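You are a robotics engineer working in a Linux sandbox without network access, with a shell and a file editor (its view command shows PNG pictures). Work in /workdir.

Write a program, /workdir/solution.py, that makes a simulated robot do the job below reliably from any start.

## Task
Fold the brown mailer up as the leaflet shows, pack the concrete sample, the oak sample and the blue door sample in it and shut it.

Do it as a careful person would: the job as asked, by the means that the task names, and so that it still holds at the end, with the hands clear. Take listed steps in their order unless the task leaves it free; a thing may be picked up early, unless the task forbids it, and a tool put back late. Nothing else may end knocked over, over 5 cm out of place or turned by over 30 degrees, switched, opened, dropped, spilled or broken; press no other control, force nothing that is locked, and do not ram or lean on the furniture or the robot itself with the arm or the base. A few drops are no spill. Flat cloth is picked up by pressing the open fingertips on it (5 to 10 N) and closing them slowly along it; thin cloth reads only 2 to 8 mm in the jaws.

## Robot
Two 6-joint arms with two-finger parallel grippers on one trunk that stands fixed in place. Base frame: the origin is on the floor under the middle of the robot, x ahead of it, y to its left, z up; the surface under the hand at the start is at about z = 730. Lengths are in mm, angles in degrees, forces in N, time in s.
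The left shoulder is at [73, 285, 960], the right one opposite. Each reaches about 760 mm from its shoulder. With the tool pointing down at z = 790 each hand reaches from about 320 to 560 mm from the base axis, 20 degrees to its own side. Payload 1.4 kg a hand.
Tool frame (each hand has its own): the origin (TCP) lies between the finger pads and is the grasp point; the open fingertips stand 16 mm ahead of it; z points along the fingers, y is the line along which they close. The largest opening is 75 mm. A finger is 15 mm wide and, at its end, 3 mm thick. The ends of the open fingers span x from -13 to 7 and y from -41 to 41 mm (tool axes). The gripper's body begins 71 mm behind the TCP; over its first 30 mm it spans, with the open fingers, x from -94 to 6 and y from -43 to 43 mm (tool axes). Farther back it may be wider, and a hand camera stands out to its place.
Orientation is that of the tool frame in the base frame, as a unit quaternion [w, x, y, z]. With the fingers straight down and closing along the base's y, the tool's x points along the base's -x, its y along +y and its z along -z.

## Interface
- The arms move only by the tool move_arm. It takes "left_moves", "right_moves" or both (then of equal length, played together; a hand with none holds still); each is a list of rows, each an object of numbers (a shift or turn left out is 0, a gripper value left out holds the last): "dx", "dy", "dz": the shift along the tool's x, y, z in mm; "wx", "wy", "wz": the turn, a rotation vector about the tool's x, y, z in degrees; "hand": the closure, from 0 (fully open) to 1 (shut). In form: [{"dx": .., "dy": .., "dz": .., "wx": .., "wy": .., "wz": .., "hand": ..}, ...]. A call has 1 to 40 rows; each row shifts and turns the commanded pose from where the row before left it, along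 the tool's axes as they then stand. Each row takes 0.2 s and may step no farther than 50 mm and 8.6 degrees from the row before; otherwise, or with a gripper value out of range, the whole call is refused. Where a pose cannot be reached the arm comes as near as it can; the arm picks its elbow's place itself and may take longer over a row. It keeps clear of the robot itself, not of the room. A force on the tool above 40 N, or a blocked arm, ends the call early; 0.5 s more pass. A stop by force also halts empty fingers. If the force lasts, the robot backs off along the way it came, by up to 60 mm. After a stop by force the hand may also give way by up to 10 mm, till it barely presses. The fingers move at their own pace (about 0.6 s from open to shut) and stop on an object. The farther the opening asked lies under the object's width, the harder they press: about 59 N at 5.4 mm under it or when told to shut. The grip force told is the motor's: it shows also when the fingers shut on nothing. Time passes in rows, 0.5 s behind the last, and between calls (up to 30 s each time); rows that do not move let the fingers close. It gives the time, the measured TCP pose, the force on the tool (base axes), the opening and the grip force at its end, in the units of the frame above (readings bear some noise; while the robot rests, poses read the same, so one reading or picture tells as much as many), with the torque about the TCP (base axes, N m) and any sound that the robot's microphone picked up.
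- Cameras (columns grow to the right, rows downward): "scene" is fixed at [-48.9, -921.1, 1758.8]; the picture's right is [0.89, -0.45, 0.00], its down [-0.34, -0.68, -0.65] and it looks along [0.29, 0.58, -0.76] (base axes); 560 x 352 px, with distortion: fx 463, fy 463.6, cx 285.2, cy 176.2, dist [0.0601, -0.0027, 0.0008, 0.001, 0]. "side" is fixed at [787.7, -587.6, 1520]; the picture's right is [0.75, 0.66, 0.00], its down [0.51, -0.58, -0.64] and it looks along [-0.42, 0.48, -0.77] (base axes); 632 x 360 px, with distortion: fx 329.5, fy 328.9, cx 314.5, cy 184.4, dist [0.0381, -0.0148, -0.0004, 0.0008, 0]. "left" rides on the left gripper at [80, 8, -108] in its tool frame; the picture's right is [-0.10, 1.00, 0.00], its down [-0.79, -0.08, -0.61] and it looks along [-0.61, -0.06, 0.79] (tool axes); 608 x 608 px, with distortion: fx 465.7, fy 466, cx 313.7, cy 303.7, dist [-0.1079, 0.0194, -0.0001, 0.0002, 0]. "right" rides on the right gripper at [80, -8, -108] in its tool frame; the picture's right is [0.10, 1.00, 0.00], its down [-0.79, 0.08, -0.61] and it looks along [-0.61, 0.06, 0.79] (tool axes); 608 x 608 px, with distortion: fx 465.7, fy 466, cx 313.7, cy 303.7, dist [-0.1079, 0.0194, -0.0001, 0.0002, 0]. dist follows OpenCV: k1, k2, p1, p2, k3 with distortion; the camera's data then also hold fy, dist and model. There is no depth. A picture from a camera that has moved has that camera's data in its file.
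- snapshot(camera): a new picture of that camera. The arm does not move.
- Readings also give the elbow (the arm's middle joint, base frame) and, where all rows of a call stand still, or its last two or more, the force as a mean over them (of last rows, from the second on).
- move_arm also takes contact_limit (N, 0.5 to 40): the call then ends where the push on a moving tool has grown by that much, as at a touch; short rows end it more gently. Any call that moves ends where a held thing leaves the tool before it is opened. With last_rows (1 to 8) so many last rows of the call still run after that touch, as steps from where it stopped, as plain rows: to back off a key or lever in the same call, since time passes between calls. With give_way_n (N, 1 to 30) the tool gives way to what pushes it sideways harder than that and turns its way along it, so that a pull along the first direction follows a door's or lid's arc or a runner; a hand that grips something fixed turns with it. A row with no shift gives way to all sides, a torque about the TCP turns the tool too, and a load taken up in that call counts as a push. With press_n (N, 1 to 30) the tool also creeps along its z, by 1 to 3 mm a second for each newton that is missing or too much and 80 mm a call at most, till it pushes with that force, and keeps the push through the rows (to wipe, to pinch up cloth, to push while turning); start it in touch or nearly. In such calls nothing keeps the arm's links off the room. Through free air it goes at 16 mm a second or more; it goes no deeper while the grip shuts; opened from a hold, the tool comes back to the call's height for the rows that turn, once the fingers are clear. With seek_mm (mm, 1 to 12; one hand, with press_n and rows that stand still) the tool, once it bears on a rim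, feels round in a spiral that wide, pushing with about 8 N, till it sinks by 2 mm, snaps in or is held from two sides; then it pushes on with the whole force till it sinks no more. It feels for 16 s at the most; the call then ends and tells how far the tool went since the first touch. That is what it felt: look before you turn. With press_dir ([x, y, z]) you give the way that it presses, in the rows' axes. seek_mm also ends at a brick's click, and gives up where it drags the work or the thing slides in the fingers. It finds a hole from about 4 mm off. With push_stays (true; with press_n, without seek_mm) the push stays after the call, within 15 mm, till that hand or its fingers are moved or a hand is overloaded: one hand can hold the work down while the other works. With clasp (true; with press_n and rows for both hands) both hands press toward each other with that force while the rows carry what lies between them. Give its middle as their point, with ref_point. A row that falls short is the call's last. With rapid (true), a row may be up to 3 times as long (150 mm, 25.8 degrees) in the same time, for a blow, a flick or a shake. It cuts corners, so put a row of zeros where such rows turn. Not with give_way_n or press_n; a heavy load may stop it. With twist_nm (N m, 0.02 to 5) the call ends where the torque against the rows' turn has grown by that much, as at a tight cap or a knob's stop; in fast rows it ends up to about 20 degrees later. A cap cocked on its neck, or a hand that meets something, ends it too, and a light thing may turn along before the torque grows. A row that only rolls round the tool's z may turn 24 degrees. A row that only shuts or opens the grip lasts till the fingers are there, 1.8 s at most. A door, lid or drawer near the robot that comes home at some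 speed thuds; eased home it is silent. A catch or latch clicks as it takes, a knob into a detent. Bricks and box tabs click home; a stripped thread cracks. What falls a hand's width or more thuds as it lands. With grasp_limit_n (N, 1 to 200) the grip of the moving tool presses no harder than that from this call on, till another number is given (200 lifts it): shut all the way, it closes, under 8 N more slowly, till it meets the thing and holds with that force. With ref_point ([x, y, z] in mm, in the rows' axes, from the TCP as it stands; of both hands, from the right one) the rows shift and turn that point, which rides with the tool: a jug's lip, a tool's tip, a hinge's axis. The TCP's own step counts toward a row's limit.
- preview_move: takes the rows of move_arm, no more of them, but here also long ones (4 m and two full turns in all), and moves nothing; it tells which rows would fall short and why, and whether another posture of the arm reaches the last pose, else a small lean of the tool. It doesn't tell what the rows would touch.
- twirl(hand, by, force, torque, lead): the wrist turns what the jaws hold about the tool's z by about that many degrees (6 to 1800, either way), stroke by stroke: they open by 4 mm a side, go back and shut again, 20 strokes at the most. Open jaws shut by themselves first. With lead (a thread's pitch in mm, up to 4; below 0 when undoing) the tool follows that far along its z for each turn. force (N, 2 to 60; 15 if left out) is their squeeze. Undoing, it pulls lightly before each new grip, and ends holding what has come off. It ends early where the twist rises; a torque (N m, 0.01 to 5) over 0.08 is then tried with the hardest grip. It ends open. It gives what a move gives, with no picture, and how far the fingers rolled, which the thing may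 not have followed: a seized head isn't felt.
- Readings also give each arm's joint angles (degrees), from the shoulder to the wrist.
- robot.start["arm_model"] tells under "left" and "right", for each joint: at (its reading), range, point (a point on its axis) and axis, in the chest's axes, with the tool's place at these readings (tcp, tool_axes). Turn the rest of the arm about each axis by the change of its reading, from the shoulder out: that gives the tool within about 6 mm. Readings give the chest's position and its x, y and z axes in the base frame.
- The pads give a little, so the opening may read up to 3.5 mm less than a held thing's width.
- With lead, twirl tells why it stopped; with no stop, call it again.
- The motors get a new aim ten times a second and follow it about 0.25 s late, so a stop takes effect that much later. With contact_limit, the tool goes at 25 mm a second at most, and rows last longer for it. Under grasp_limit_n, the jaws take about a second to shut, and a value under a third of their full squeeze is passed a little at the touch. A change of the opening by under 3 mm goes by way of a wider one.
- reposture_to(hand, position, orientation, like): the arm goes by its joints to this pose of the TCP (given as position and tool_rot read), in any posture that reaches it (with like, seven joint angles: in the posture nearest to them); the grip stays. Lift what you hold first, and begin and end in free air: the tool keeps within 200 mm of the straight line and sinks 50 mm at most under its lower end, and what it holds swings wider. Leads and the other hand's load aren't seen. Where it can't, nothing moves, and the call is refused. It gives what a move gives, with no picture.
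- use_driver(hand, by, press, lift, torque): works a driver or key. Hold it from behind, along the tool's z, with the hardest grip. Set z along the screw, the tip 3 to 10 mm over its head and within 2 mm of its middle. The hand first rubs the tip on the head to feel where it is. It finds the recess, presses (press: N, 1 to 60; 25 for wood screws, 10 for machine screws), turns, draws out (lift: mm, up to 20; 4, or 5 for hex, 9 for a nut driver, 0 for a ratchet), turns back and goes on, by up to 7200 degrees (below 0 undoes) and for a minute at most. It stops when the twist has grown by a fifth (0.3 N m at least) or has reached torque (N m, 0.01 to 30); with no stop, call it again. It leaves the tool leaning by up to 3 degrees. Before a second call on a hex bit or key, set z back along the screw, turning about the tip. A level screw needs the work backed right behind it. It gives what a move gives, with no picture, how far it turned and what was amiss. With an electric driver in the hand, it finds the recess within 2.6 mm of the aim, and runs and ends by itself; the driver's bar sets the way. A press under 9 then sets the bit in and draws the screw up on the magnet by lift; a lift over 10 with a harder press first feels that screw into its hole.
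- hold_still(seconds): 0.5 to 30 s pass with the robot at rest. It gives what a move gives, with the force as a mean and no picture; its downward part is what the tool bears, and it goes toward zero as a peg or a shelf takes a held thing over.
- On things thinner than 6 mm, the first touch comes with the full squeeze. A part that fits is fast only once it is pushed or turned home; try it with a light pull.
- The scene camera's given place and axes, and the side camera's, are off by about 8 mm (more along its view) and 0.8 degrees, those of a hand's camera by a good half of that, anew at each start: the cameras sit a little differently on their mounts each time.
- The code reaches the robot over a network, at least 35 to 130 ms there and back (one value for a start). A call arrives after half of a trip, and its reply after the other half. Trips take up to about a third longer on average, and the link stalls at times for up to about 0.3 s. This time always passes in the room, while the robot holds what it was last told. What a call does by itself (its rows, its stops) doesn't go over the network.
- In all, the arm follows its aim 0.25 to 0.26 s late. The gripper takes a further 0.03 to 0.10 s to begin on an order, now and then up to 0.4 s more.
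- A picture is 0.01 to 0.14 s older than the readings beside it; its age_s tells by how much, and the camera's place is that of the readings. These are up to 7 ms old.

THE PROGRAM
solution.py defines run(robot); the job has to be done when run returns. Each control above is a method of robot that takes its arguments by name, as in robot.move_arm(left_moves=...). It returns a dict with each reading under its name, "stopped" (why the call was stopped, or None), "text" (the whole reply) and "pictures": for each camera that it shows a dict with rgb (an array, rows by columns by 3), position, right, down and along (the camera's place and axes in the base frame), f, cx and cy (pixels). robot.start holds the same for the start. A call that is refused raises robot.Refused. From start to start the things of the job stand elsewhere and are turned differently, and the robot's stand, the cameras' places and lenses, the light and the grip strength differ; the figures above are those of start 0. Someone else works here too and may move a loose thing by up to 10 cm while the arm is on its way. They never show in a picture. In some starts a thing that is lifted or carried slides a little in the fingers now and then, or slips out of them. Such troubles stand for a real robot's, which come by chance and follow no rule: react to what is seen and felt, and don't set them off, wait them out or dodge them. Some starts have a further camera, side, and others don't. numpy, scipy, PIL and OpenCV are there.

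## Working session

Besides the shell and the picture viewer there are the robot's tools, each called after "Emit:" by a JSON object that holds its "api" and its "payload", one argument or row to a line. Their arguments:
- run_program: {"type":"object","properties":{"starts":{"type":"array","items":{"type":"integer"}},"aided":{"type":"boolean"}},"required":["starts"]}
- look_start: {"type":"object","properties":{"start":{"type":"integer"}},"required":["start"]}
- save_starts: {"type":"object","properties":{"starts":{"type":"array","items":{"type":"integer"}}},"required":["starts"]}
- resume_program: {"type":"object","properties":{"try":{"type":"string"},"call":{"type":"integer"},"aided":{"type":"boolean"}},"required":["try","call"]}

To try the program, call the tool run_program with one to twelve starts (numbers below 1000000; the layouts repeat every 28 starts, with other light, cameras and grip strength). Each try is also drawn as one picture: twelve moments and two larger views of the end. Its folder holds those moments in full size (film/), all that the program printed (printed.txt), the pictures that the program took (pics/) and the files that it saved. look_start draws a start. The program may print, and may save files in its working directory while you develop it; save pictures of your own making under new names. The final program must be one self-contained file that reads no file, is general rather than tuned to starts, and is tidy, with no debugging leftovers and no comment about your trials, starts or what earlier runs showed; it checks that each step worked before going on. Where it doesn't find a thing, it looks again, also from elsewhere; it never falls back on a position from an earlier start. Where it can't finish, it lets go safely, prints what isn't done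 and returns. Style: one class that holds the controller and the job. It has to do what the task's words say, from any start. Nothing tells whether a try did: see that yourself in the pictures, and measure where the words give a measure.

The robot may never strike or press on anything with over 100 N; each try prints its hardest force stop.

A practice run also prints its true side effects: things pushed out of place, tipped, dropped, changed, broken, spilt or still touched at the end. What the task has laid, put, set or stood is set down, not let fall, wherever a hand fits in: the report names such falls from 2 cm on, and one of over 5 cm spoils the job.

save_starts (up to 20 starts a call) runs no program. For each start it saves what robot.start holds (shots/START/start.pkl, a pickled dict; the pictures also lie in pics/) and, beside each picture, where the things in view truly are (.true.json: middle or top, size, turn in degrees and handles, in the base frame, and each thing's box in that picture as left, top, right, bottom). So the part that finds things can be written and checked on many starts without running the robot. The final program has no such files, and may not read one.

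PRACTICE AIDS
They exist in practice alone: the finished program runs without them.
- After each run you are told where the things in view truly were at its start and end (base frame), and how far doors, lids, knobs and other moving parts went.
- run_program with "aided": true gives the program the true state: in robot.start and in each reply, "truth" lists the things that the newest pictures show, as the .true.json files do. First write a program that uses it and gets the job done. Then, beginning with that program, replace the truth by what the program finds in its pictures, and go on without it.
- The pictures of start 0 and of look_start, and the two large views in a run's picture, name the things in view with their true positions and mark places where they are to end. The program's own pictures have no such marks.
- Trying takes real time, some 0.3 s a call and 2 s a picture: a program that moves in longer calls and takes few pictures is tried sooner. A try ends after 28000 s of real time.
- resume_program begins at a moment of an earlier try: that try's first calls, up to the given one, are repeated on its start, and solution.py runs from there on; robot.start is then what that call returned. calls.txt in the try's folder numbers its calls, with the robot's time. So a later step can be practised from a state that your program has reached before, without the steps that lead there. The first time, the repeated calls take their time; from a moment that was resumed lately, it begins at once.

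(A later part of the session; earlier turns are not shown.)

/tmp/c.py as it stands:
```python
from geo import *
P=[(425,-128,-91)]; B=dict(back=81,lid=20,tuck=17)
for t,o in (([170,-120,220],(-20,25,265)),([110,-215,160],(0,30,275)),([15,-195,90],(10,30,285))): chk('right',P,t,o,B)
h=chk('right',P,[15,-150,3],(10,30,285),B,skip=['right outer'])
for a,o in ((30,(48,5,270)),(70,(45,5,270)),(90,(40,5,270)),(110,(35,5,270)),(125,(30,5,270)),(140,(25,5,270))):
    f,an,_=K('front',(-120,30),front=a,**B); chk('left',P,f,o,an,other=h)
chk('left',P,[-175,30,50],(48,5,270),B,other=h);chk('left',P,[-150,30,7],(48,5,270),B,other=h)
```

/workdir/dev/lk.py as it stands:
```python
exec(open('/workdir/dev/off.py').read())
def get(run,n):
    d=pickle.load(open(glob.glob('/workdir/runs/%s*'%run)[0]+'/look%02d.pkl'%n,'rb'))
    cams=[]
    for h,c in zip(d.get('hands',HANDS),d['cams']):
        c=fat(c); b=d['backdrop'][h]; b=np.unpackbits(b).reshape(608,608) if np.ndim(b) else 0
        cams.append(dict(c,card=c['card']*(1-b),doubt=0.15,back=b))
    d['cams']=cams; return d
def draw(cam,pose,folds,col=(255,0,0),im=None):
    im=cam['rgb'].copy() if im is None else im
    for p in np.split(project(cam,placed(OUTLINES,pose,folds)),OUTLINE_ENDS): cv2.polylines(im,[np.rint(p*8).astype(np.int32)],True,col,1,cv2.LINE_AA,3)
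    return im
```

```bash
cd /workdir/dev; sed -n 351,680p job.py; cat devx.py; cat dry.py off.py
```

```text
        reach = np.linalg.norm(MAP - self.arms["left"]["point"][0][:2], axis=2)
        allowed = (reach < 730) & (MAP[..., 0] > 150) & (MAP[..., 1] < 470)
        cams, names = [self.view("right")], [name for name in SLOTS if name not in self.packed]
        for count, view in enumerate(BENCH_VIEWS, 1):
            self.watch_from("left", view)
            cams.append(self.view("left"))
            if count < 4:
                continue
            found = {name: search_sample(cams, SAMPLE_COLOURS[name], (self.box, self.folds), allowed) for name in names}
            self.keep_samples(cams, found)  # dev
            if all(places and places[0][1] > 0.6 for places in found.values()):
                break
        missing = [name for name, places in found.items() if not places or places[0][1] < 0.45]
        if missing:
            raise Setback(f"the {missing[0]} sample is not in sight")
        self.samples = {name: places[0][0] for name, places in found.items()}
        self.free = np.max([chart(cam, cam["mat"]) for cam in cams], 0) > 0.5
        for place in self.samples.values():
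            self.free |= footprint(place, (12, 12))

    def clutter(self, name, place, grown):
        """How many of the map's cells round a place for a sample are taken by other things."""
        taken = ~self.free & ~footprint(self.samples[name], (20, 20))
        for other in self.samples.keys() - {name}:
            taken |= footprint(self.samples[other], (0, 0))
        return int(taken[footprint(place, grown)].sum())

    def cramped(self, name):
        return self.clutter(name, self.samples[name], (-20, 12)) > 2

    def best_style(self, place, leans=(PACKING_LEAN, 14, 0, 42), tilts=(0, -9, 9)):
        """The way to grasp a sample that leaves the arm the most ease, and that ease."""
        best = (-np.inf, None)
        for style in [(end, lean, tilt) for tilt in tilts for lean in leans for end in (0, 180)]:
            pose = grasp_pose(place, style)
            best = max(best, (min(self.ease("left", pose), self.ease("left", raised(pose, 50))), style))
            if best[0] > 8:
                break
        return best

    def packing_style(self, place):
        return self.best_style(place, (PACKING_LEAN,), (0,))

    def free_spot(self, name, style):
        """A free place beside the work from which a sample can go into the box."""
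        base = self.arms["left"]["point"][0]
        spots = [np.array([x, y, np.degrees(np.arctan2(y - base[1], x - base[0])) - style[0]])
                 for x in range(300, 590, 12) for y in range(130, 350, 10)]
        spots = sorted((spot for spot in spots if room_to_work(spot) > 4), key=lambda spot: room_to_work(spot) + 0.2 * spot[0])
        return next((spot for spot in spots if self.clutter(name, spot, (12, 26)) < 3 and self.packing_style(spot)[0] > 6
                     and self.ease("left", grasp_pose(spot, style)) > 3), None)

    def close_look(self, name, pose):
        """Measure a sample from just behind the pose that grasps it."""
        self.fly("left", backed(pose, 90), 69.0)
        cam, before = self.view("left"), self.samples[name]
        self.samples[name], shows = fit_sample([cam], SAMPLE_COLOURS[name], (self.box, self.folds), before)
        self.log_sample(name, shows, cam)  # dev
        if shows < 0.45 or np.linalg.norm((self.samples[name] - before)[:2]) > 25:
            raise Setback(f"the {name} sample is not where it was")

    def holds_sample(self):
        return self.opening["left"] == SHUT and 40 < self.now["left_grip_width"] < 54

    def set_sample_down(self, pose):
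        self.stroke("left", [raised(pose, 12)], step=20, carrying=True)
        self.stroke("left", [pose, (*pose[:2], -2 * EZ)], step=5, carrying=True)
        if not self.holds_sample():
            raise Setback("the sample slipped out")
        if self.height_over("left", pose) > 9:
            raise Setback("the sample rests on something")
        self.stroke("left", [pose] * 2, 52.0)

    def empty_hand(self):
        """Lower a sample that is still held till it rests on something, and open the fingers round it."""
        if self.holds_sample():
            tip, tool, _ = self.tip_pose("left")
            with suppress(Setback):
                self.stroke("left", [(np.r_[tip[:2], TABLE + 5], tool, NO_PUSH)], step=6, carrying=True, contact_limit=20)
            with suppress(Setback):
                self.stroke("left", [self.tip_pose("left")] * 2, 54.0)

    def transfer(self, name, style, goal, above):
        """Pick a sample up and set it down at a pose, by way of poses above. If that fails, put it back."""
        self.close_look(name, grasp_pose(self.samples[name], style))
        pose = grasp_pose(self.samples[name], style)
        self.stroke("left", [raised(pose, 24)], step=25)
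        self.stroke("left", [pose], step=8, grasp_limit_n=200)
        self.stroke("left", [pose], SHUT)
        if not self.holds_sample():
            raise Setback(f"the fingers missed the {name} sample")
        way = [raised(pose, 40), *above]
        try:
            self.stroke("left", way, step=25, carrying=True)
            self.set_sample_down(goal)
        except Setback:
            if self.holds_sample():
                here = self.tip_pose("left")
                nearest = np.argmin([np.linalg.norm((knot[0] - here[0])[:2]) for knot in way])
                self.stroke("left", [raised(here, max(way[nearest][0][2] - here[0][2], 0)), *way[nearest::-1]], step=25)
                self.set_sample_down(pose)
            raise

    def nudge(self, name):
        """Slide a sample with the fingertips to where the hand can grasp it."""
        place = self.samples[name]

        def promise(shift):
            clutter = self.clutter(name, place + shift / 2, (2, 2)) + self.clutter(name, place + shift, (6, 20))
            return min(self.best_style(place + shift, tilts=(0,))[0], 8) - clutter / 2 - np.linalg.norm(shift) / 100

        shift = max((rot(EZ, bearing) @ [length, 0, 0] for length in (55, 110) for bearing in range(0, 360, 30)), key=promise)
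        points = np.linspace([*place[:2], TABLE + 18], [*(place + shift)[:2], TABLE + 18], 8) + 8 * unit(shift)
        tools = [self.upright("left", points[0]), *(leaning(-22, y, camera) for y in (-20, 0) for camera in (90, 270))]
        tool = max(tools, key=lambda tool: min(6, *(self.ease("left", (points[i], tool)) for i in (0, -1))))
        self.log("nudge", name, place, shift, [self.ease("left", (points[i], tool)) for i in (0, -1)])  # dev
        self.drag({"left": [(point, tool) for point in points]}, 5.0)
        self.samples[name] = place + shift

    def set_aside(self, name):
        """Move a sample to a free spot, or else nearer to the hand. Tells whether it was moved."""
        ease, style = self.best_style(self.samples[name])
        if ease < 2 or self.cramped(name):
            self.nudge(name)
            self.find_samples()
            return True
        spot = self.free_spot(name, style)
        self.log("aside", name, self.samples[name], round(ease), style, spot)  # dev
        if spot is None:
            return False
        goal = grasp_pose(spot, style)
        self.transfer(name, style, goal, [raised(goal, 40)])
        self.samples[name] = spot
        self.stroke("left", [raised(goal, 30)], step=15)
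        self.close_look(name, goal)
        return True

    def despite_trouble(self, what, step, tries):
        """Repeat a step with the samples till it tells that it is done. After a setback, find them again."""
        for _ in range(tries):
            try:
                if step():
                    return
            except Setback as trouble:
                print(f"While I tried to {what}: {trouble}")
                self.empty_hand()
                if self.tip_pose("left")[0][2] < TABLE + 90:
                    with suppress(Setback):
                        self.stroke("left", [self.tip_pose("left")], max(self.opening["left"], 52.0))
                        self.stroke("left", [raised(self.tip_pose("left"), 100)], step=20)
                self.look()
                self.find_samples()
        raise Setback(f"I could not {what}")

    def clear_one(self):
        """Set aside one sample that lies in the blank's way or cannot be grasped for packing. Tells if none is left."""
        awkward = [name for name, place in self.samples.items() if room_to_work(place) < -6 or self.packing_style(place)[0] < 3]
        return not any(map(self.set_aside, sorted(awkward, key=lambda name: -self.best_style(self.samples[name])[0])))

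    def pack_one(self, name):
        self.bring_to("packing")
        ease, style = self.packing_style(self.samples[name])
        if ease < 1 or self.cramped(name):
            self.set_aside(name)
            return False
        if len(self.packed) == 2:
            self.spread()
        turn, shift = box_frame(self.box)
        beside, goal = (grasp_pose([*(turn @ point + shift)[:2], self.box[2]], (0, PACKING_LEAN, 0), TABLE + CARD)
                        for point in ([-25, 225, 0], [0, SLOTS[name], 0]))
        self.transfer(name, style, goal, [raised(beside, 45), raised(beside, 112), raised(goal, 112)])
        self.packed.append(name)
        del self.samples[name]
        self.stroke("left", [raised(goal, 30), raised(goal, 110)], step=20)
        return True

    def spread(self):
        """Part the two samples in the box with the backs of the fingers."""
        pose = self.at([1, 0, 11], (PACKING_LEAN, 0, 180))
        self.fly("left", raised(pose, 100), 7.5)
        self.stroke("left", [raised(pose, 20), pose], step=15)
        self.glide("left", [(pose, width) for width in (25, 35, 42, 47, 51)])
        self.stroke("left", [pose], 37.0)
        self.stroke("left", [raised(pose, 110)], step=25)

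    def gather(self):
        """Draw the outer samples toward the middle one, so that the lid's wings find room beside them."""
        pose = self.at([-4, 0, 19], (20, 0, 180))
        self.fly("left", raised(pose, 100), OPEN)
        self.stroke("left", [raised(pose, 12)], step=20)
        self.stroke("left", [pose, (*pose[:2], -12 * EZ)], step=5)
        self.stroke("left", [(*pose[:2], -12 * EZ)] * 2, 56.0)
        self.stroke("left", [pose, raised(pose, 110)], step=20)

    def pack(self):
        self.bring_to("packing")
        self.find_samples()
        for name in SLOTS:
            self.despite_trouble(f"pack the {name} sample", lambda: self.pack_one(name), 6)
            self.keep_inside()  # dev
        self.despite_trouble("draw the samples together", lambda: self.gather() or True, 2)
        self.keep_inside()  # dev
        self.look()
        self.mark("packed")  # dev

    # ---- shutting
    def tuck_grip(self, hand, lid, lean, back=0.0, behind=0.0, force=0.0):
        """The pose in which the jaws hold the tuck flap, with the lid and the flap at these angles from upright."""
        point = panel_point("tuck", [290 + back, 64 * SIGN[hand], HINGE_Z - behind], dict(back=88, lid=lid + 2, tuck=lean - lid))
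        return self.at(point, (lean, 0, 180 - 90 * SIGN[hand]), -force * EZ)

    def grip_tuck(self, hand):
        """Pinch the tuck flap, which holds the lid and presses the box down."""
        self.bring_to("packing")
        lid = self.folds["back"] + self.folds["lid"] - 90
        behind = 33 * np.sin(np.radians(26 - lid - self.folds["tuck"]))
        self.fly(hand, self.tuck_grip(hand, lid, 26, 55, behind), OPEN)
        self.stroke(hand, [self.tuck_grip(hand, lid, 26, 0, behind)], step=15)
        self.glide(hand, [(self.tuck_grip(hand, lid, 26), 14)], 4)
        self.stroke(hand, [self.tuck_grip(hand, lid, 26)], SHUT)
        self.stroke(hand, [self.tuck_grip(hand, lid, 26, force=6), self.tuck_grip(hand, -14, 26, force=8)])

    def fold_wing(self, side):
        self.grip_tuck(OTHER[side])
        y, wing = SIGN[side], side + " wing"
        knots = [(wing, (202, (92.5 + reach) * y), {"back": 88, "lid": -12, wing: angle}, (x, across * y, 180 + 60 * y))
                 for angle, reach, x, across in WING_SWEEP]
        ready = face_point(*knots[0], gap=18)
        self.fly(side, self.at(ready + [0, 40 * y, 20], knots[0][3]), SHUT)
        self.stroke(side, [self.at(ready, knots[0][3])])
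        self.follow(side, knots)
        self.stroke(side, [self.at(face_point(*knots[-1]), knots[-1][3], 3 * EX)])
        self.follow(side, knots[-2:2:-1])
        self.lift_off([side])
        self.let_go(OTHER[side])

    def bend_tuck(self):
        """Crease the tuck flap forward, and leave the lid leaning forward."""
        self.grip_tuck("left")
        self.stroke("left", [self.tuck_grip("left", -18, 50, force=3), self.tuck_grip("left", -26, 76)])
        self.wait(3)
        self.stroke("left", [self.tuck_grip("left", -12, 56, force=3), self.tuck_grip("left", 24, 78, force=5)])
        self.wait(2)
        self.stroke("left", [self.tuck_grip("left", 8, 62, force=2)])
        self.let_go("left")

    def clasp_lid(self, lid, tuck, reach, lean, slack, force=0.0):
        """The pose in which one fingertip lies on the tuck flap while the other trails over the lid."""
        folds = dict(back=89, lid=lid, tuck=tuck)
        across, normal = rot(EY, -lean) @ EX, panel_frames(folds)["lid"][0][:, 2]
        touch, crease = panel_point("tuck", [254 + reach, 0, 0], folds), panel_point("lid", [254, 0, 0], folds)
        opening = min(max(((crease - touch) @ normal + slack) / (across @ normal), (crease - touch) @ across + slack), OPEN)
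        return self.at(touch + across * opening / 2 + 3 * EX, (lean, 0, 270), force * unit([1, 0, -1])), opening

    def shut_lid(self):
        """Steer the tuck flap inside the front wall and press the lid down, while the left hand backs the box up."""
        def behind(gap):
            return self.at(face_point("back", (82, 28), dict(back=90), (-10, -62, 180), gap), (-10, -62, 180))

        def on_lid(lid, force=0.0):
            return self.at(panel_point("lid", [192, 0, 0], dict(back=89, lid=lid)) - 39 * EX, (0, 0, 270), -force * EZ)

        self.bring_to("packing")
        lid, tuck = self.folds["back"] + self.folds["lid"] - 89, self.folds["tuck"]
        self.fly("left", raised(behind(25), 40), SHUT)
        self.stroke("left", [behind(12), behind(-2)], step=6)
        start, opening = self.clasp_lid(lid, tuck, 44, 26, 25)
        self.fly("right", raised(start, 35), opening)
        self.stroke("right", [raised(start, 8), start])
        self.steer("right", [self.clasp_lid(*row) for row in LID_SWEEP if row[0] > min(lid, 50)])
        self.glide("right", [(on_lid(81, 4), OPEN)], 4)
        self.stroke("right", [on_lid(90, 4), on_lid(91, 12)], step=6)
        self.wait(DWELL)
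        self.stroke("right", [on_lid(88), raised(on_lid(90), 60)])
        self.lift_off(["left"])

    def press_lid(self):
        """Press the lid home near its front edge, and feel how far above its seat it stays."""
        pose = self.at([-40, 0, 76], (0, 0, 270))
        self.fly("right", raised(pose, 55), SHUT)
        self.stroke("right", [raised(pose, 16), pose, (*pose[:2], -(12 if np.isinf(self.lid_gap) else 22) * EZ)], step=6)
        self.wait(DWELL)
        self.stroke("right", [(*pose[:2], -3 * EZ)])
        self.lid_gap = self.height_over("right", pose)
        self.log("gap", self.lid_gap)  # dev
        self.lift_off(["right"])

    def lid_down(self):
        return self.folds["back"] + self.folds["lid"] > 166

    def close_lid(self):
        self.achieve("bring the lid down", self.lid_down, self.shut_lid, {"back": 89, "lid": 90, "tuck": 88})
        self.press_lid()

    def shut(self):
        for side in HANDS:
            wing = side + " wing"
            self.achieve(f"fold the {wing} in", lambda: self.folds[wing] > 70, lambda: self.fold_wing(side),
                         {wing: 88, "back": 88, "lid": -6, "tuck": 25})
        self.mark("wings")  # dev
        self.achieve("bend the tuck flap", lambda: self.folds["tuck"] > 38, self.bend_tuck, {"back": 90, "lid": 8, "tuck": 49})
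        self.mark("bent")  # dev
        self.achieve("shut the lid", lambda: self.lid_down() and self.lid_gap < 5, self.close_lid, {"lid": 90, "tuck": 88})

    # ---- the job
    def prepare(self):
        for hand in HANDS:
            self.synchronise(hand, self.joints(hand))
        self.park()
        self.find_blank()
        self.take_sights((-85, -45, 0, 45, 85))
        self.mark("sighted")  # dev
        self.find_samples()
        self.despite_trouble("move the samples out of the blank's way", self.clear_one, 12)
        self.look()
        self.mark("cleared")  # dev

    def work(self):
        stages = [(self.prepare, None), (self.fold_tray, "folding the mailer"), (self.pack, "packing the samples"),
                  (self.shut, "shutting the mailer")]
        for index, (stage, _) in enumerate(stages):
            try:
                stage()
            except Setback as reason:
                print(f"Stopped: {reason}. Not done: {', '.join(name for _, name in stages[index:] if name)}.")
                self.withdraw()
                with suppress(Setback):
                    self.park()
                return
        print("The mailer is folded, packed and shut.")


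import pickle, time, os, traceback
np.set_printoptions(suppress=True, linewidth=250, precision=1)
SHORT = {'front wall': 'front', 'back wall': 'back', 'lid': 'lid', 'tuck flap': 'tuck'}
for _s in ('left', 'right'):
    for _a, _b in (('front ear', 'front ear'), ('back ear', 'back ear'), ('outer wall', 'outer'), ('wall top', 'top'), ('inner wall', 'inner'), ('lid wing', 'wing')):
        SHORT[_s + ' ' + _a] = _s + ' ' + _b
ABBR = lambda k: k.replace('left ', 'L').replace('right ', 'R').replace('front ear', 'fe').replace('back ear', 'be').replace('outer', 'o').replace('inner', 'i').replace('wing', 'w').replace('top', 't')
def slim(c): return {**{k: c[k] for k in ('at', 'axes', 'f', 'c', 'dist')}, 'png': cv2.imencode('.png', c['rgb'])[1]}
def fat(c): return read_colours(dict(c, rgb=cv2.imdecode(c['png'], 1)))
class Halt(Exception): pass


class Dev(MailerJob):
    cheat = False; stop = None; nlook = 0; tf = {}; things = {}; _a = {}

    def log(s, *a):
        with open('log.txt', 'a') as f: print('%.0f' % s.now['time'], *a, file=f)

    def absorb(s):
        tr = s.now.get('truth', [])
        s.tf = {**s.tf, **{SHORT[t['name'][13:]]: t['now'] for t in tr if t['name'][13:] in SHORT}}
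        s.things = {**s.things, **{t['name']: t for t in tr}}

    def thing(s, name): return next((t for k, t in s.things.items() if k.startswith(name)), None)

    def tbox(s):
        t = s.things.get('brown mailer')
        if t: return np.array([t['centre'][0], t['centre'][1], (t['yaw'] + 270) % 360 - 180])

    def boxoff(s):
        if s.tbox() is None: return np.zeros(3)
        d = s.tbox() - s.box; return np.r_[rot(EZ, s.box[2])[:2, :2].T @ d[:2], wrap(d[2])]

    def picture(s, camera):
        c = super().picture(camera); s.absorb(); return c

    def play(s, paths, openings=None, carrying=False, **o):
        try: super().play(paths, openings, carrying, **o)
        finally: s.note(traceback.extract_stack()[-4:-1], list(paths))

    def wait(s, t): super().wait(t); s.note([], [])

    def note(s, st, hands):
        s.absorb(); f = lambda v: '(%.0f %.0f %.0f)' % tuple(v); R, t = box_frame(s.box)
        o = ['   ' + '>'.join(x.name for x in st[-3:] if x.name not in ('stroke', '<lambda>', 'achieve'))]
        for h in hands:
            tip = s.tip_at(h, s.joints(h))[0]
            o += [h[0] + f(R.T @ (tip - t)), 'e' + f(R.T @ (tip - s.tip_pose(h)[0])), 'F' + f(R.T @ s.now[h + '_contact_force']), 'w%.0f' % s.now[h + '_grip_width']]
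        a = {ABBR(k): round(v) for k, v in s.tf.items()}; ch = {k: v for k, v in a.items() if v != s._a.get(k, 0)}; s._a = a
        d = s.boxoff()
        if abs(d - s.__dict__.get('_d', 0)).max() > 1.2: o += ['box' + f(d)]; s._d = d
        if s.things.get('brown mailer', {}).get('tilt', 0) > 0: o += ['tilt%d' % s.things['brown mailer']['tilt']]
        s.log(*o, ' '.join('%s=%d' % kv for kv in ch.items()), s.now.get('stopped') or '', *[l for l in s.now['text'].split('\n') if 'heard' in l])

    def keep(s, cams, hoped, hands):
        s.nlook += 1
        pickle.dump(dict(cams=[slim(c) for c in cams], hoped=hoped, hands=hands, box=s.box, folds=s.folds, former=s.former, tbox=s.tbox(), tf=s.tf,
                         backdrop={h: np.packbits(v) if np.ndim(v) else 0 for h, v in s.backdrop.items()}), open('look%02d.pkl' % s.nlook, 'wb'))

    def compare(s, agree, hoped):
        e = {k: s.folds[k] - v for k, v in s.tf.items()}
        s.log('LOOK', s.nlook, s.box, 'off', s.boxoff(), 'n', agree, ' '.join('%s=%.0f%+.0f' % (ABBR(k), s.tf[k], v) for k, v in e.items() if abs(v) > 3 or k in hoped))
        if s.cheat:
            s.folds = s.former = {**s.folds, **s.tf}
            if abs(s.boxoff()).max() > 8: s.box = s.tbox(); s.log('CHEAT box')

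    def soff(s, name, p):
        t = s.thing(name)
        return '' if not t else '%.0f,%.0f/%.0f' % (*(p[:2] - np.array(t['centre'][:2])), wrap(2 * (p[2] - t['yaw'] - 90)) / 2)

    def keep_samples(s, cams, found):
        s.log('SAMPLES', *['| %s %s %s' % (n, s.soff(n, f[0][0]) if f else '', ' '.join('%.2f' % x[1] for x in f)) for n, f in found.items()])
        pickle.dump(dict(cams=[slim(c) for c in cams], box=s.box, folds=s.folds, things=s.things), open('samples%04d.pkl' % s.now['time'], 'wb'))

    def log_sample(s, name, shows, cam): s.log('close', name, s.samples[name], s.soff(name, s.samples[name]), '%.2f' % shows)

    def keep_inside(s):
        c = s.view('left'); pickle.dump(dict(cams=[slim(c)], box=s.box, folds=s.folds, things=s.things), open('inside%04d.pkl' % s.now['time'], 'wb'))
        s.log('inside', s.inside())

    def inside(s):
        if s.tbox() is None: return ''
        R, t = box_frame(s.tbox())
        return ' '.join('%s%s/%.0f/%d' % (n[:3], R.T @ (x['centre'] - t), wrap(2 * (x['yaw'] + 90 - s.tbox()[2])) / 2, x['tilt']) for n in SLOTS for x in [s.thing(n)] if x)

    def mark(s, name):
        s.wait(.5); d = {k: v for k, v in s.__dict__.items() if k not in ('robot', 'now', 'stop', 'cheat')}; d['_t'] = s.now['time']
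        pickle.dump(d, open(name + '.pkl', 'wb')); s.log('MARK', name, s._a)
        if name == s.stop: raise Halt

    def go(s, *stages):
        try:
            for f in stages: f()
        except Halt: pass
        except Exception: print(traceback.format_exc()[-900:])
        print('t%.0f' % s.now['time'], {k: v for k, v in s._a.items() if v})


def resume(robot):
    import base64, zlib
    d = Dev.__new__(Dev); d.__dict__.update(pickle.loads(zlib.decompress(base64.b64decode(STATE)))); d.robot = robot; d.now = dict(robot.start)
    return d
exec(open('off.py').read())
import vis,sys
class Dry(Dev):
    def log(s,*a):
        if a[0] in ('MISS','MISS fly','CROWDED','nudge'): print('  ',s.step,*a)
        if a[0]=='STEP': s.step=a[1]
    step='';rows=0
    def play(s,paths,openings=None,carrying=False,**o):
        s.rows+=max(map(len,paths.values()))+2.5
        for h,p in paths.items():
            s.aim[h]=p[-1]; s.now[h+'_joint angles']=np.insert(p[-1],2,0)
            if openings is not None: s.opening[h]=float(np.atleast_1d(openings)[-1]); s.now[h+'_grip_width']=max(s.opening[h],47)
    def synchronise(s,h,q): pass
    def wait(s,t): s.rows+=5*t
    def lacking(s,h,a=0): s.clicks+=1; return NO_PUSH
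    def look(s,hoped=None,hands=HANDS):
        s.former,s.folds=s.folds,{**s.folds,**(hoped or {})}; s.park(hands); s.former=s.folds
    def find_blank(s): pass
    def take_sights(s,r): pass
    def note_backdrop(s): pass
    def keep_inside(s): pass
    def mark(s,n): print(n,round(s.rows/5),end='; ')
    def find_samples(s): s.watch_from('left',BENCH_VIEWS[3]); s.free=(MAP[...,1]<295)&(MAP[...,0]>200)
    def close_look(s,name,pose): s.fly("left", backed(pose, 90), 69.0)
for k in map(int,sys.argv[1:]):
    class R: start=pickle.load(open(f'/workdir/shots/{k}/start.pkl','rb'))
    d=Dry(R); T=vis.truth(k); R_,t=vis.truepose(T); d.box=np.array([*t[:2],np.degrees(np.arctan2(R_[1,0],R_[0,0]))])
    d.samples={n:np.array([*t['centre'][:2],t['yaw']+90]) for n in SLOTS for kk,t in T.items() if kk.startswith(n)}
    t0=time.time(); print('start',k); d.work(); print(round(d.rows/5),'s sim',round(time.time()-t0),'s cpu')
import pickle,glob
exec(''.join(open('/workdir/dev/'+f).read() for f in ['core.py','model.py','see.py','plan.py','ctl.py','job.py','devx.py']))
Dev.log=lambda s,*a:print(*a)
def load(run,name):
    d=Dev.__new__(Dev); d.__dict__.update(pickle.load(open(glob.glob('/workdir/runs/%s*'%run)[0]+'/'+name+'.pkl','rb'))); return d
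def fresh(s):
    class R: start=pickle.load(open(f'/workdir/shots/{s}/start.pkl','rb'))
    return Dev(R)
```

```bash
cd /workdir/runs; for d in 067_*; do echo == $d; grep -E " inside | gap " $d/log.txt | cut -c1-200; done; ls; 
```

```text
== 067_start29
892 inside con[ -4.4 -33.1  11. ]/-1/0 oak[-68.4 252.8   8. ]/-18/0 blu[ 22.3 268.4   8. ]/82/0
909 inside con[ -4.4 -33.1  11. ]/-1/0 oak[ 1.3 40.  11. ]/-1/0 blu[ 22.3 268.4   8. ]/82/0
938 inside con[ -2. -56.  11.]/1/0 oak[ 3.9 65.1 11. ]/-7/0 blu[ 0.9  3.  11. ]/-1/0
947 inside con[ -2. -56.  11.]/1/0 oak[ 3.1 54.1 11. ]/-8/0 blu[ 1.1 -3.  11. ]/1/0
1187 gap -2.981492177145242
== 067_start30
902 inside con[ -1. -34.  11.]/0/0 oak[ 68. 295.   8.]/29/0 blu[-37. 271.   8.]/-13/0
921 inside con[ -1. -34.  11.]/0/0 oak[ 0. 38. 11.]/0/0 blu[-37. 271.   8.]/-13/0
948 inside con[  1. -56.  11.]/4/0 oak[ 1. 63. 11.]/-3/0 blu[ 2.  3. 11.]/-1/0
956 inside con[  1. -53.  11.]/3/0 oak[ 1. 56. 11.]/-4/0 blu[ 2.  3. 11.]/0/0
1135 gap -3.3534152689447865
== 067_start31
922 inside con[ -2. -35.  11.]/0/0 oak[141. 232.   8.]/-13/0 blu[-41. 252.   8.]/-17/0
941 inside con[ -2. -35.  11.]/0/0 oak[ 0. 36. 11.]/0/0 blu[-41. 252.   8.]/-17/0
967 inside con[  0. -59.  11.]/5/0 oak[ 2. 63. 11.]/-4/0 blu[-1.  1. 11.]/0/0
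975 inside con[  0. -59.  11.]/5/0 oak[ 1. 52. 11.]/-4/0 blu[ 0. -6. 11.]/0/0
1161 gap -2.7127754975540483
== 067_start34
931 inside con[ -0.5 -31.   11. ]/0/0 oak[103.7 245.8   8. ]/-12/0 blu[ 42.6 365.8   8. ]/44/0
950 inside con[ -0.5 -31.   11. ]/0/0 oak[ 2.3 40.  11. ]/0/0 blu[ 42.6 365.8   8. ]/44/0
979 inside con[  0.9 -54.   11. ]/5/0 oak[ 4.9 64.1 11. ]/-4/0 blu[-0.1  5.  11. ]/0/0
987 inside con[  0.9 -54.   11. ]/4/0 oak[ 3.8 68.1 11. ]/-3/0 blu[-1.1  7.  11. ]/-1/0
1208 gap -2.2743201293366155
== 067_start35
857 inside con[ -2. -36.  11.]/-1/0 oak[127. 241.   8.]/-13/0 blu[237. 258.   8.]/-26/0
876 inside con[ -2. -36.  11.]/-1/0 oak[ 0. 37. 11.]/0/0 blu[237. 258.   8.]/-26/0
904 inside con[  1. -60.  11.]/4/0 oak[ 3. 61. 11.]/-5/0 blu[-1.  0. 11.]/0/0
912 inside con[  1. -59.  11.]/4/0 oak[ 2. 52. 11.]/-4/0 blu[ 0. -7. 11.]/1/0
1089 gap -3.1728326700224443
== 067_start36
854 inside con[ -5. -36.  11.]/-1/0 oak[219. 210.   8.]/-15/0 blu[-39. 254.   8.]/-17/0
874 inside con[ -5. -36.  11.]/-1/0 oak[-1. 38. 11.]/0/0 blu[-39. 254.   8.]/-17/0
899 inside con[ -4. -59.  11.]/1/0 oak[ 2. 63. 11.]/-6/0 blu[-2.  1. 11.]/-1/0
907 inside con[ -4. -59.  11.]/1/0 oak[ 1. 53. 11.]/-6/0 blu[-1. -2. 11.]/0/0
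1091 gap -3.6397271102938475
== 067_start37
941 inside con[ -6. -34.  11.]/-1/0 oak[-63. 263.   8.]/-17/0 blu[153. 231.   8.]/-13/0
== 067_start39
885 inside con[ -7. -36.  11.]/0/0 oak[181. 230.   8.]/36/0 blu[120. 300.   8.]/-6/0
936 inside con[ -7.7 -36.3  11. ]/-1/0 oak[-9.2 34.7 11. ]/1/0 blu[104.5 302.8   8. ]/-4/0
1031 inside con[ -3.7 -61.4  11. ]/3/0 oak[-8.3 61.6 11. ]/-2/0 blu[-1.9 -1.1 11. ]/-1/0
1040 inside con[ -3.9 -58.4  11. ]/5/0 oak[-7.8 68.6 11. ]/0/0 blu[-2.3  3.9 11. ]/-2/0
1238 gap 10.4655892384975
1258 gap 9.522913180622254
1278 gap 9.880208829102571
003_start0
004_start3
004_start4
005_start1
006_start1
007_start1
008_start1
009_start1
010_start1
011_start1
012_start17
013_start17
014_start17
015_start17
016_start17
017_start17
018_start17
019_start17
020_start17
021_start17
022_start17
023_start17
024_start17
025_start17
026_start17
027_start17
028_start17
029_start17
030_start17
031_start17
032_start17
033_start17
034_start17
035_start17
036_start17
037_start17
038_start17
039_start17
040_start17
041_start17
042_start17
043_start17
044_start17
045_start17
046_start17
047_start17
048_start17
049_start17
050_start17
051_start17
052_start17
053_start17
054_start17
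055_start17
056_start17
057_start17
058_start17
059_start17
060_start17
061_start17
062_start1
062_start11
062_start9
063_start0
063_start23
063_start26
063_start4
063_start5
063_start7
064_start5
064_start7
065_start0
066_start5
067_start29
067_start30
067_start31
067_start34
067_start35
067_start36
067_start37
067_start39
```

```bash
cd /workdir/runs; awk '/MARK bent/,0' 067_start29/log.txt | cut -c1-190 | head -70
```

```text
1071 MARK bent {'Li': 97, 'Lt': 82, 'Lo': 90, 'Lbe': 90, 'Lw': 86, 'Lfe': 90, 'Ro': 90, 'Rfe': 90, 'front': 87, 'Rt': 84, 'Rbe': 90, 'back': 91, 'Ri': 96, 'lid': 9, 'tuck': 52, 'Rw': 92}
1071 STEP shut the lid
1071 STEP bring the lid down
1071 STEP move the mailer
1074    carry>fly r(-68 -57 116) e(-1 -1 3) F(-0 0 2) w49 Ri=95 lid=8 
1076    carry r(-63 -28 45) e(0 -0 1) F(-1 -1 1) w49 lid=6 
1077    carry r(-63 -27 45) e(0 1 1) F(-2 -2 0) w2 box(1 -2 -1) lid=8 
1080    carry r(-79 -28 45) e(3 1 1) F(2 0 1) w2 box(-14 -2 0)  
1081    carry r(-62 -28 45) e(2 0 1) F(-2 0 0) w49 box(5 -3 -1)  
1083    carry>lift_off r(-67 -55 109) e(0 -0 -0) F(2 1 -1) w49 Lw=85 
1087    look>park>watch_from r(-101 -265 333) e(-1 -0 0) F(0 0 1) w75  
1088 LOOK 30 [393.  -42.3  -1.5] off [-3.  -0.8  0.5] n [0.3] front=87+1 back=91+2
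1093    shut_lid>fly l(95 28 62) e(1 -0 0) F(-4 1 0) w0 box(-3 -1 1)  
1096    shut_lid l(67 28 21) e(-0 -0 -1) F(5 0 -2) w0  
1098    shut_lid>fly r(30 -0 262) e(-1 -0 1) F(-3 -3 -2) w50  
1100    shut_lid r(30 -0 226) e(-0 -0 0) F(2 3 1) w50  
1102    shut_lid>steer>glide r(13 -0 205) e(3 -0 3) F(1 1 3) w56 lid=18 tuck=65 
1104    shut_lid>steer>glide r(-9 -2 166) e(-1 -2 -0) F(-0 0 5) w53 Lw=88 lid=33 tuck=92 
1106    shut_lid>steer>glide r(-22 -2 134) e(-4 -2 -2) F(-2 -0 5) w38 lid=44 tuck=112 
1107    shut_lid>steer>glide r(-20 -1 121) e(0 -1 -0) F(0 -3 2) w40 lid=48 tuck=124 
1108    shut_lid>steer>glide r(-15 0 106) e(7 0 3) F(-2 -0 5) w48 lid=52 tuck=127 
1109    shut_lid>steer>glide r(-11 2 94) e(10 2 2) F(-1 -1 5) w60 Lw=89 lid=56 tuck=128 
1111    shut_lid>steer>glide r(-15 2 87) e(6 2 2) F(1 2 7) w67 lid=64 tuck=121 
1112    shut_lid>glide r(-19 1 89) e(14 1 3) F(0 -1 7) w75 tuck=111 
1114    shut_lid r(-21 1 80) e(13 1 4) F(-2 2 19) w75 lid=75 tuck=109 
1119      
1121    shut_lid r(-33 -1 136) e(1 -1 -1) F(0 -1 -1) w75 box(-5 -2 -0) lid=71 tuck=101 
1123    shut_lid>lift_off l(73 90 53) e(-0 0 -1) F(-2 -1 0) w0  
1129    look>park>watch_from r(-102 -266 333) e(-0 0 -0) F(1 0 1) w75  
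1135    look>park>watch_from l(-127 170 331) e(-0 -0 0) F(1 -0 2) w75  
1136 LOOK 31 [390.5 -43.   -1.5] off [-2.5 -1.1 -0.5] n [0.1] front=87+0 back=91+2 lid=71-1 tuck=101-4
1136 STEP bring the lid down
1140    shut_lid>fly l(95 27 62) e(0 -1 0) F(-5 1 1) w0 box(-2 -1 -0)  
1143    shut_lid l(68 28 21) e(0 0 -1) F(3 -1 -2) w0  
1146    shut_lid>fly r(-32 -2 115) e(1 -2 4) F(1 -0 2) w52 lid=76 tuck=100 
1147    shut_lid r(-32 -4 83) e(1 -4 6) F(-2 2 11) w52 lid=91 tuck=88 
1149    shut_lid>steer>glide r(-17 0 121) e(4 0 -0) F(-0 -0 -1) w39  
1151    shut_lid>steer>glide r(-21 0 104) e(0 0 0) F(-1 -2 0) w48  
1152    shut_lid>steer>glide r(-21 0 92) e(-0 0 0) F(-2 -2 1) w59  
1153    shut_lid>steer>glide r(-22 -0 85) e(-1 -0 0) F(-2 -3 0) w66  
1154    shut_lid>glide r(-35 1 82) e(-2 1 -4) F(-1 -1 -0) w75  
1155    shut_lid r(-36 2 72) e(-2 2 -4) F(-2 -0 10) w75  
1161      
1163    shut_lid r(-34 -0 136) e(-1 -0 -1) F(0 1 -1) w75  
1165    shut_lid>lift_off l(73 89 54) e(-0 -0 -1) F(-2 -0 0) w0  
1168    look>park>watch_from r(-99 -266 333) e(0 -1 0) F(1 -1 0) w75  
1172    look>park>watch_from l(-123 171 331) e(1 0 1) F(1 0 2) w75  
1172 LOOK 32 [389.2 -41.4  -1.4] off [-1.2 -1.7  0.4] n [0.1] front=87+1 back=91+2 lid=91-3 tuck=88-0
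1177    close_lid>press_lid>fly r(-41 -1 131) e(-1 -1 0) F(-3 -3 -0) w0 box(-1 -2 0)  
1180    close_lid>press_lid r(-42 1 71) e(-2 1 -5) F(2 2 10) w0  
1186     front=86 
1187    close_lid>press_lid r(-41 1 73) e(-1 1 -3) F(2 2 0) w0  
1187 gap -2.981492177145242
1188    close_lid>press_lid>lift_off r(-40 -0 144) e(-0 -0 -2) F(-1 -1 -2) w0  
1192    look>park>watch_from r(-99 -267 333) e(-0 -1 0) F(1 -1 1) w75  
1192 LOOK 33 [389.4 -41.8  -1.4] off [-1.4 -1.3  0.4] n [0.1] front=86+1 back=91+2 lid=91-5 tuck=88+1
```

```bash
cd /workdir/dev; sed -n 1,168p geo.py | cut -c1-200 | grep -n -i -E "finger|hand|def " | head -50; cat c.py | head -40
```

```text
6:def hand_occ(w):
16:def hand_sdf(w):
20:            o=hand_occ(w); np.save(f,((distance_transform_edt(~o)-distance_transform_edt(o)+np.where(o,.5,-.5))*RES).astype(np.float32))
23:def sdf(loc,w=0):
24:    S=hand_sdf(w); i=np.rint((loc-G0.astype(np.float32))/RES).astype(np.int32); j=np.clip(i,0,np.array(GN)-1)
26:def hand_pts(w=0,n=500):
27:    S=hand_sdf(w); i=np.argwhere((S<0)&(S>-1.5)); P=G0+RES*i
32:def hp(w):
33:    if w not in HP: HP[w]=hand_pts(w)
35:def fast_ik(hand,tip,T):
37:    z,x=T[...,2],T[...,0]; W=tip-(166.3+16)*z-44*x-np.array([60,300 if hand=='left' else -300,960.])
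48:def tools(hx,hy,phi):
53:def sample_panel(o,step=7):
63:def card_pts(ang):
68:def card_pts1(ang):
72:def touch(panel,xy,ang,T,gap=0,face=-1):
77:def clearance(tip,T,pts,w=0,smin=14):
86:def table_gap(tip,T,w=0):
88:def world(pose,tip,T):
90:def beam_gap(tipw,Tw,w=0):
93:def plan(hand,poses,knots,other=None,grid=None,smooth=0.06,w=0,want=None,verbose=True):
98:        tip=f(T)+np.zeros((len(T),3)); m=np.min([fast_ik(hand,*world(p,tip,T))[1] for p in poses],0); tg=table_gap(tip,T,w)
105:        b=np.argsort(cost)[:900]; I.append(i[b]); C.append(cost[b]); info.append((tip[i][b],m[i][b],cl[b],names[arg[b]],tg[i][b],oc[b],fast_ik(hand,*world(poses[0],tip[i][b],T[i][b]))[0]))
118:def holder(tip,o,w=0):
120:def K(panel,xy,skip=None,face=-1,**a):
123:def A(**a): return {k.replace('_',' ').replace('L','left').replace('R','right'):v for k,v in a.items()}
124:def arm_pts(hand,pose,tip,T):
126:    tw,Tw=world(pose,tip,T); q=np.radians(fast_ik(hand,tw,Tw)[0]); base=np.array([60,300 if hand=='left' else -300,960.]); r=np.array([np.cos(q[0]),np.sin(q[0]),0])
130:def chk(hand,poses,tip,o,ang,w=0,other=None,skip=None,tag=''):
132:    ik=[fast_ik(hand,*world(p,tip,T)) for p in poses]; pts,names=card_pts(ang)
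135:    ac=min(np.linalg.norm(arm_pts(hand,p,tip,T)[:,None]-pts,axis=2).min()-42 for p in poses)
136:    print(tag,hand[0],tip,o,'m',np.round([m for q,m in ik]),'cl%.0f %s tg%.0f oc%.0f arm%.0f beam%.0f'%(cl[0],names[arg[0]],table_gap(tip[None],T[None],w)[0],oc,ac,beam_gap(*world(poses[0],tip[None],T
138:def static(hand,poses,tip,states,other=None,w=0,n=6,skip=('floor',),grid=None,extra=None):
140:    T=tools(hx,hy,ph); tp=(tip(T) if callable(tip) else np.array(tip,float))+np.zeros((len(T),3)); m=np.min([fast_ik(hand,*world(p,tp,T))[1] for p in poses],0); tg=table_gap(tp,T,w)
147:def peel_cloud(hand,P,hinge,outward,length,camera,ang,top=38,sideways=0,skip=None):
152:        c=chk(hand,P,tip,tuple(np.round(lean)),ang,w=75,skip=skip); piv=tip-185*T[:,2]
155:def free_set(f,ang,skip=None,w=0,need=0,grid=None):
161:def margin(hand,pose,S,w=0):
163:    tw,Tw=world(pose,*S); m=fast_ik(hand,tw,Tw)[1]; i=np.argsort(-m)[:40]
165:def pose_map(hand,sets,xs=(360,400,440,480),ys=(-160,-100,-40),ths=(-60,-45,-30,-15,0,15,30,45),w=0):
166:    M=np.array([[[min(margin(hand,(x,y,t),S,w) for S in sets) for t in ths] for x in xs] for y in ys]); return M
167:def show(M,xs=(360,400,440,480)):
exec(open('/workdir/dev/lk.py').read())
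ims=[]
for r in ('067_start29','067_start31','067_start36'):
    f=sorted(glob.glob('/workdir/runs/%s/inside*.pkl'%r))[-2]; d=pickle.load(open(f,'rb')); ims.append(fat(d['cams'][0])['rgb'])
for r in ('067_start29','067_start31','067_start36'):
    n=len(glob.glob('/workdir/runs/%s/look*.pkl'%r))
    for k in range(n,0,-1):
        d=get(r,k)
        if d['tf']['left wing']<10: break
    ims.append(np.vstack([c['rgb'][0:304] for c in d['cams']]))
cv2.imwrite('/tmp/a.png',cv2.resize(np.vstack([np.hstack(ims[:3]),np.hstack(ims[3:])]),None,fx=.75,fy=.75,interpolation=cv2.INTER_AREA)[...,::-1])
```

```bash
cd /workdir/runs; awk '/STEP move the mailer/{buf=""} {buf=buf"\n"$0} /gather/{f=1} END{}' 067_start39/log.txt; grep -n -E "MARK|inside" 067_start39/log.txt | cut -c1-80; awk '/^885 inside/,/MARK packed/' 067_start39/log.txt | cut -c1-170
```

```text
32:66 MARK sighted {'Rfe': 0, 'front': 0, 'Ro': 0, 'Rt': 0, 'Ri': 0, 'Rbe': 0, '
54:120 MARK cleared {'Rfe': 0, 'front': 0, 'Ro': 0, 'Rt': 0, 'Ri': 0, 'Rbe': 0, 
121:261 MARK flat {'Rfe': 0, 'front': 0, 'Ro': -1, 'Rt': 0, 'Ri': 0, 'Rbe': 0, '
163:354 MARK front {'Rfe': -15, 'front': 87, 'Ro': -1, 'Rt': 0, 'Ri': 0, 'Rbe': 
187:414 MARK walls {'Rfe': -15, 'front': 86, 'Ro': 0, 'Rt': 0, 'Ri': 0, 'Rbe': -
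259:600 MARK ears {'Rfe': 89, 'front': 76, 'Ro': 0, 'Rt': 1, 'Ri': 0, 'Rbe': 90,
296:674 MARK peeled {'Rfe': 89, 'front': 85, 'Ro': 0, 'Rt': 1, 'Ri': 15, 'Rbe': 
338:750 MARK right {'Rfe': 90, 'front': 86, 'Ro': 90, 'Rt': 82, 'Ri': 97, 'Rbe':
384:824 MARK left {'Rfe': 90, 'front': 86, 'Ro': 90, 'Rt': 84, 'Ri': 96, 'Rbe': 
409:885 inside con[ -7. -36.  11.]/0/0 oak[181. 230.   8.]/36/0 blu[120. 300.   
429:936 inside con[ -7.7 -36.3  11. ]/-1/0 oak[-9.2 34.7 11. ]/1/0 blu[104.5 302
471:1031 inside con[ -3.7 -61.4  11. ]/3/0 oak[-8.3 61.6 11. ]/-2/0 blu[-1.9 -1.
477:1040 inside con[ -3.9 -58.4  11. ]/5/0 oak[-7.8 68.6 11. ]/0/0 blu[-2.3  3.9
481:1045 MARK packed {'Rfe': 90, 'front': 86, 'Ro': 90, 'Rt': 84, 'Ri': 96, 'Rbe
528:1131 MARK wings {'Rfe': 90, 'front': 86, 'Ro': 90, 'Rt': 84, 'Ri': 96, 'Rbe'
555:1175 MARK bent {'Rfe': 90, 'front': 86, 'Ro': 90, 'Rt': 84, 'Ri': 96, 'Rbe':
885 inside con[ -7. -36.  11.]/0/0 oak[181. 230.   8.]/36/0 blu[120. 300.   8.]/-6/0
889 STOP time: 889.2 left_position: [110.5, -108.7, 1246.5] left_tool_rot: [0.269, 0.087, 0.882, -0.377] left_contact_force: [1.0, 0.9, -2.3] left_ft_torque: [-0.04, -0.0
890    transfer>close_look>fly l(-256 -72 485) e(0 0 -1) F(0 2 -1) w70  
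893    look>park>watch_from l(-111 176 325) e(2 -2 1) F(0 -1 1) w75  
894 LOOK 26 [384.9 -39.3   0.2] off [ 0.1  4.3 -0.2] n [0.2] front=86+0 back=87+1 tuck=14+3
897    despite_trouble>find_samples>watch_from l(-195 198 249) e(-0 -1 -0) F(0 -0 -0) w75  
900    despite_trouble>find_samples>watch_from l(-113 284 254) e(0 -0 1) F(1 -1 1) w75  
903    despite_trouble>find_samples>watch_from l(-76 195 473) e(-1 -1 -2) F(-1 0 -2) w75  
909    despite_trouble>find_samples>watch_from l(-94 376 260) e(0 0 1) F(-1 -1 -0) w75  
909 SAMPLES | oak -2,-4/0 0.73 0.55 0.24 | blue -2,-5/0 0.82 0.11 0.04
921    transfer>close_look>fly l(148 206 86) e(-0 -1 0) F(3 -1 0) w69  
921 close oak [566.  193.   38.2] 0,-2/2 0.53
922    pack_one>transfer l(185 235 30) e(1 2 0) F(-1 1 1) w69 box(4 5 -2) Lw=-2 
924    pack_one>transfer l(185 234 6) e(1 -0 -0) F(-4 1 0) w69  
925    pack_one>transfer l(185 233 6) e(1 -0 0) F(-1 0 2) w47  
930    pack_one>transfer l(4 36 121) e(1 0 0) F(-3 2 -0) w47 lid=-4 
932    transfer>set_sample_down l(3 36 21) e(-0 -0 -0) F(-1 1 1) w47  
933    transfer>set_sample_down l(2 36 8) e(-1 -0 -1) F(-1 2 3) w47  
934    transfer>set_sample_down l(3 35 9) e(-0 -1 -0) F(-0 0 -0) w52  
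936    pack_one l(3 37 118) e(-0 1 -1) F(1 0 -0) w52  
936 inside con[ -7.7 -36.3  11. ]/-1/0 oak[-9.2 34.7 11. ]/1/0 blu[104.5 302.8   8. ]/-4/0
938    pack_one>spread>fly l(2 -1 112) e(1 -1 1) F(0 0 1) w8  
940    pack_one>spread l(2 0 11) e(1 0 0) F(-0 -0 1) w8  
942    pack_one>spread>glide l(1 1 10) e(0 1 -1) F(-0 2 0) w51 box(5 3 -2)  
943    pack_one>spread l(1 0 11) e(0 0 -0) F(-0 1 0) w37  
944    pack_one>spread l(1 -0 120) e(0 -0 -1) F(-0 -0 -1) w37 lid=-3 
955    transfer>close_look>fly l(81 305 84) e(1 1 -2) F(2 -1 -1) w68 box(10 7 -4) Lw=-1 
955 close blue [506.5 259.   -6. ] 2,-6/0 0.87
956    pack_one>transfer l(125 298 30) e(-0 1 0) F(-3 -0 2) w68  
958    pack_one>transfer l(125 297 7) e(-0 -0 1) F(-0 1 2) w68  
959    pack_one>transfer l(126 298 6) e(0 -0 0) F(-1 0 2) w47  
964    pack_one>transfer l(2 0 122) e(-1 0 1) F(-2 3 -0) w47 back=86 lid=-2 tuck=12 
966    transfer>set_sample_down l(3 -2 24) e(0 -2 3) F(-2 2 8) w47  
967    transfer>set_sample_down l(5 -1 20) e(2 -1 11) F(-7 6 26) w47  
973    pack_one>transfer l(125 298 45) e(-0 0 -1) F(-2 -1 0) w47  
974    transfer>set_sample_down l(127 297 18) e(1 -1 0) F(-1 -0 1) w47  
976    transfer>set_sample_down l(126 298 6) e(0 -0 0) F(-3 1 5) w47  
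977    transfer>set_sample_down l(127 297 7) e(1 -1 1) F(-1 1 0) w52  
978    pack>despite_trouble l(127 297 7) e(1 -1 1) F(3 0 -1) w52  
979    pack>despite_trouble l(126 298 105) e(1 0 -1) F(1 -1 -1) w52  
982    look>park>watch_from l(-112 178 324) e(1 -1 1) F(-1 1 -2) w75  
983 LOOK 27 [394.9 -36.7  -4.2] off [-0.3  4.7  0.2] n [0.3] front=86+0 back=86+2 tuck=12+5
986    despite_trouble>find_samples>watch_from l(-218 179 250) e(0 -1 0) F(1 0 1) w75 box(-0 5 0)  
989    despite_trouble>find_samples>watch_from l(-146 271 253) e(-1 -1 -1) F(0 -0 -0) w75  
992    despite_trouble>find_samples>watch_from l(-99 188 476) e(0 2 1) F(2 -0 1) w75  
998    despite_trouble>find_samples>watch_from l(-131 364 260) e(1 -1 0) F(0 -1 1) w75  
998 SAMPLES | blue -1,-4/0 0.80 0.12 0.03
1006    pack_one>spread>fly l(1 1 113) e(0 1 2) F(1 1 1) w8  
1009    pack_one>spread l(2 -1 12) e(1 -1 1) F(1 -0 0) w8  
1010    pack_one>spread>glide l(1 -1 11) e(0 -1 -0) F(-0 0 -0) w51  
1011    pack_one>spread l(1 -1 10) e(-0 -1 -1) F(0 -1 -1) w37  
1013    pack_one>spread l(0 0 121) e(-1 0 0) F(0 0 -2) w37  
1017    transfer>close_look>fly l(48 306 87) e(-0 1 1) F(-3 1 1) w68  
1017 close blue [505.  258.   -5.2] 0,-6/1 0.84
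1018    pack_one>transfer l(91 302 30) e(-1 -0 -0) F(-3 -0 1) w68  
1019    pack_one>transfer l(92 303 7) e(1 1 1) F(-1 1 1) w68  
1021    pack_one>transfer l(92 303 7) e(1 1 1) F(1 1 3) w47  
1026    pack_one>transfer l(1 -1 122) e(-2 -1 1) F(-2 3 -0) w47  
1027    transfer>set_sample_down l(0 0 22) e(-3 0 1) F(1 -1 -0) w47  
1029    transfer>set_sample_down l(1 -0 9) e(-2 -0 0) F(-0 0 5) w47  
1030    transfer>set_sample_down l(2 0 8) e(-1 0 -1) F(-2 1 -0) w52  
1031    pack_one l(3 -1 118) e(-0 -1 -1) F(-1 -0 -1) w52  
1031 inside con[ -3.7 -61.4  11. ]/3/0 oak[-8.3 61.6 11. ]/-2/0 blu[-1.9 -1.1 11. ]/-1/0
1033    gather>fly l(-4 -1 118) e(0 -1 -1) F(-3 3 -0) w75  
1034    gather l(-5 1 31) e(-1 1 -0) F(-1 -0 0) w75  
1036    gather l(-7 0 19) e(-3 0 0) F(0 1 18) w75  
1037    gather l(-15 7 8) e(-11 7 -11) F(-1 1 -0) w56  
1040    gather l(-5 -1 125) e(-1 -1 -4) F(-1 -0 -0) w56  
1040 inside con[ -3.9 -58.4  11. ]/5/0 oak[-7.8 68.6 11. ]/0/0 blu[-2.3  3.9 11. ]/-2/0
1042    look>park>watch_from l(-134 163 322) e(1 -3 -2) F(0 -0 -0) w75  
1043 LOOK 28 [395.  -36.4  -4.2] off [-0.3  4.4  0.2] n [1.1] front=86+0 back=86+1 tuck=12+5
1045      
1045 MARK packed {'Rfe': 90, 'front': 86, 'Ro': 90, 'Rt': 84, 'Ri': 96, 'Rbe': 90, 'back': 86, 'Lfe': 90, 'Lo': 90, 'Lbe': 90, 'Rw': 0, 'Lt': 83, 'Li': 96, 'Lw': -1, 'lid
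```

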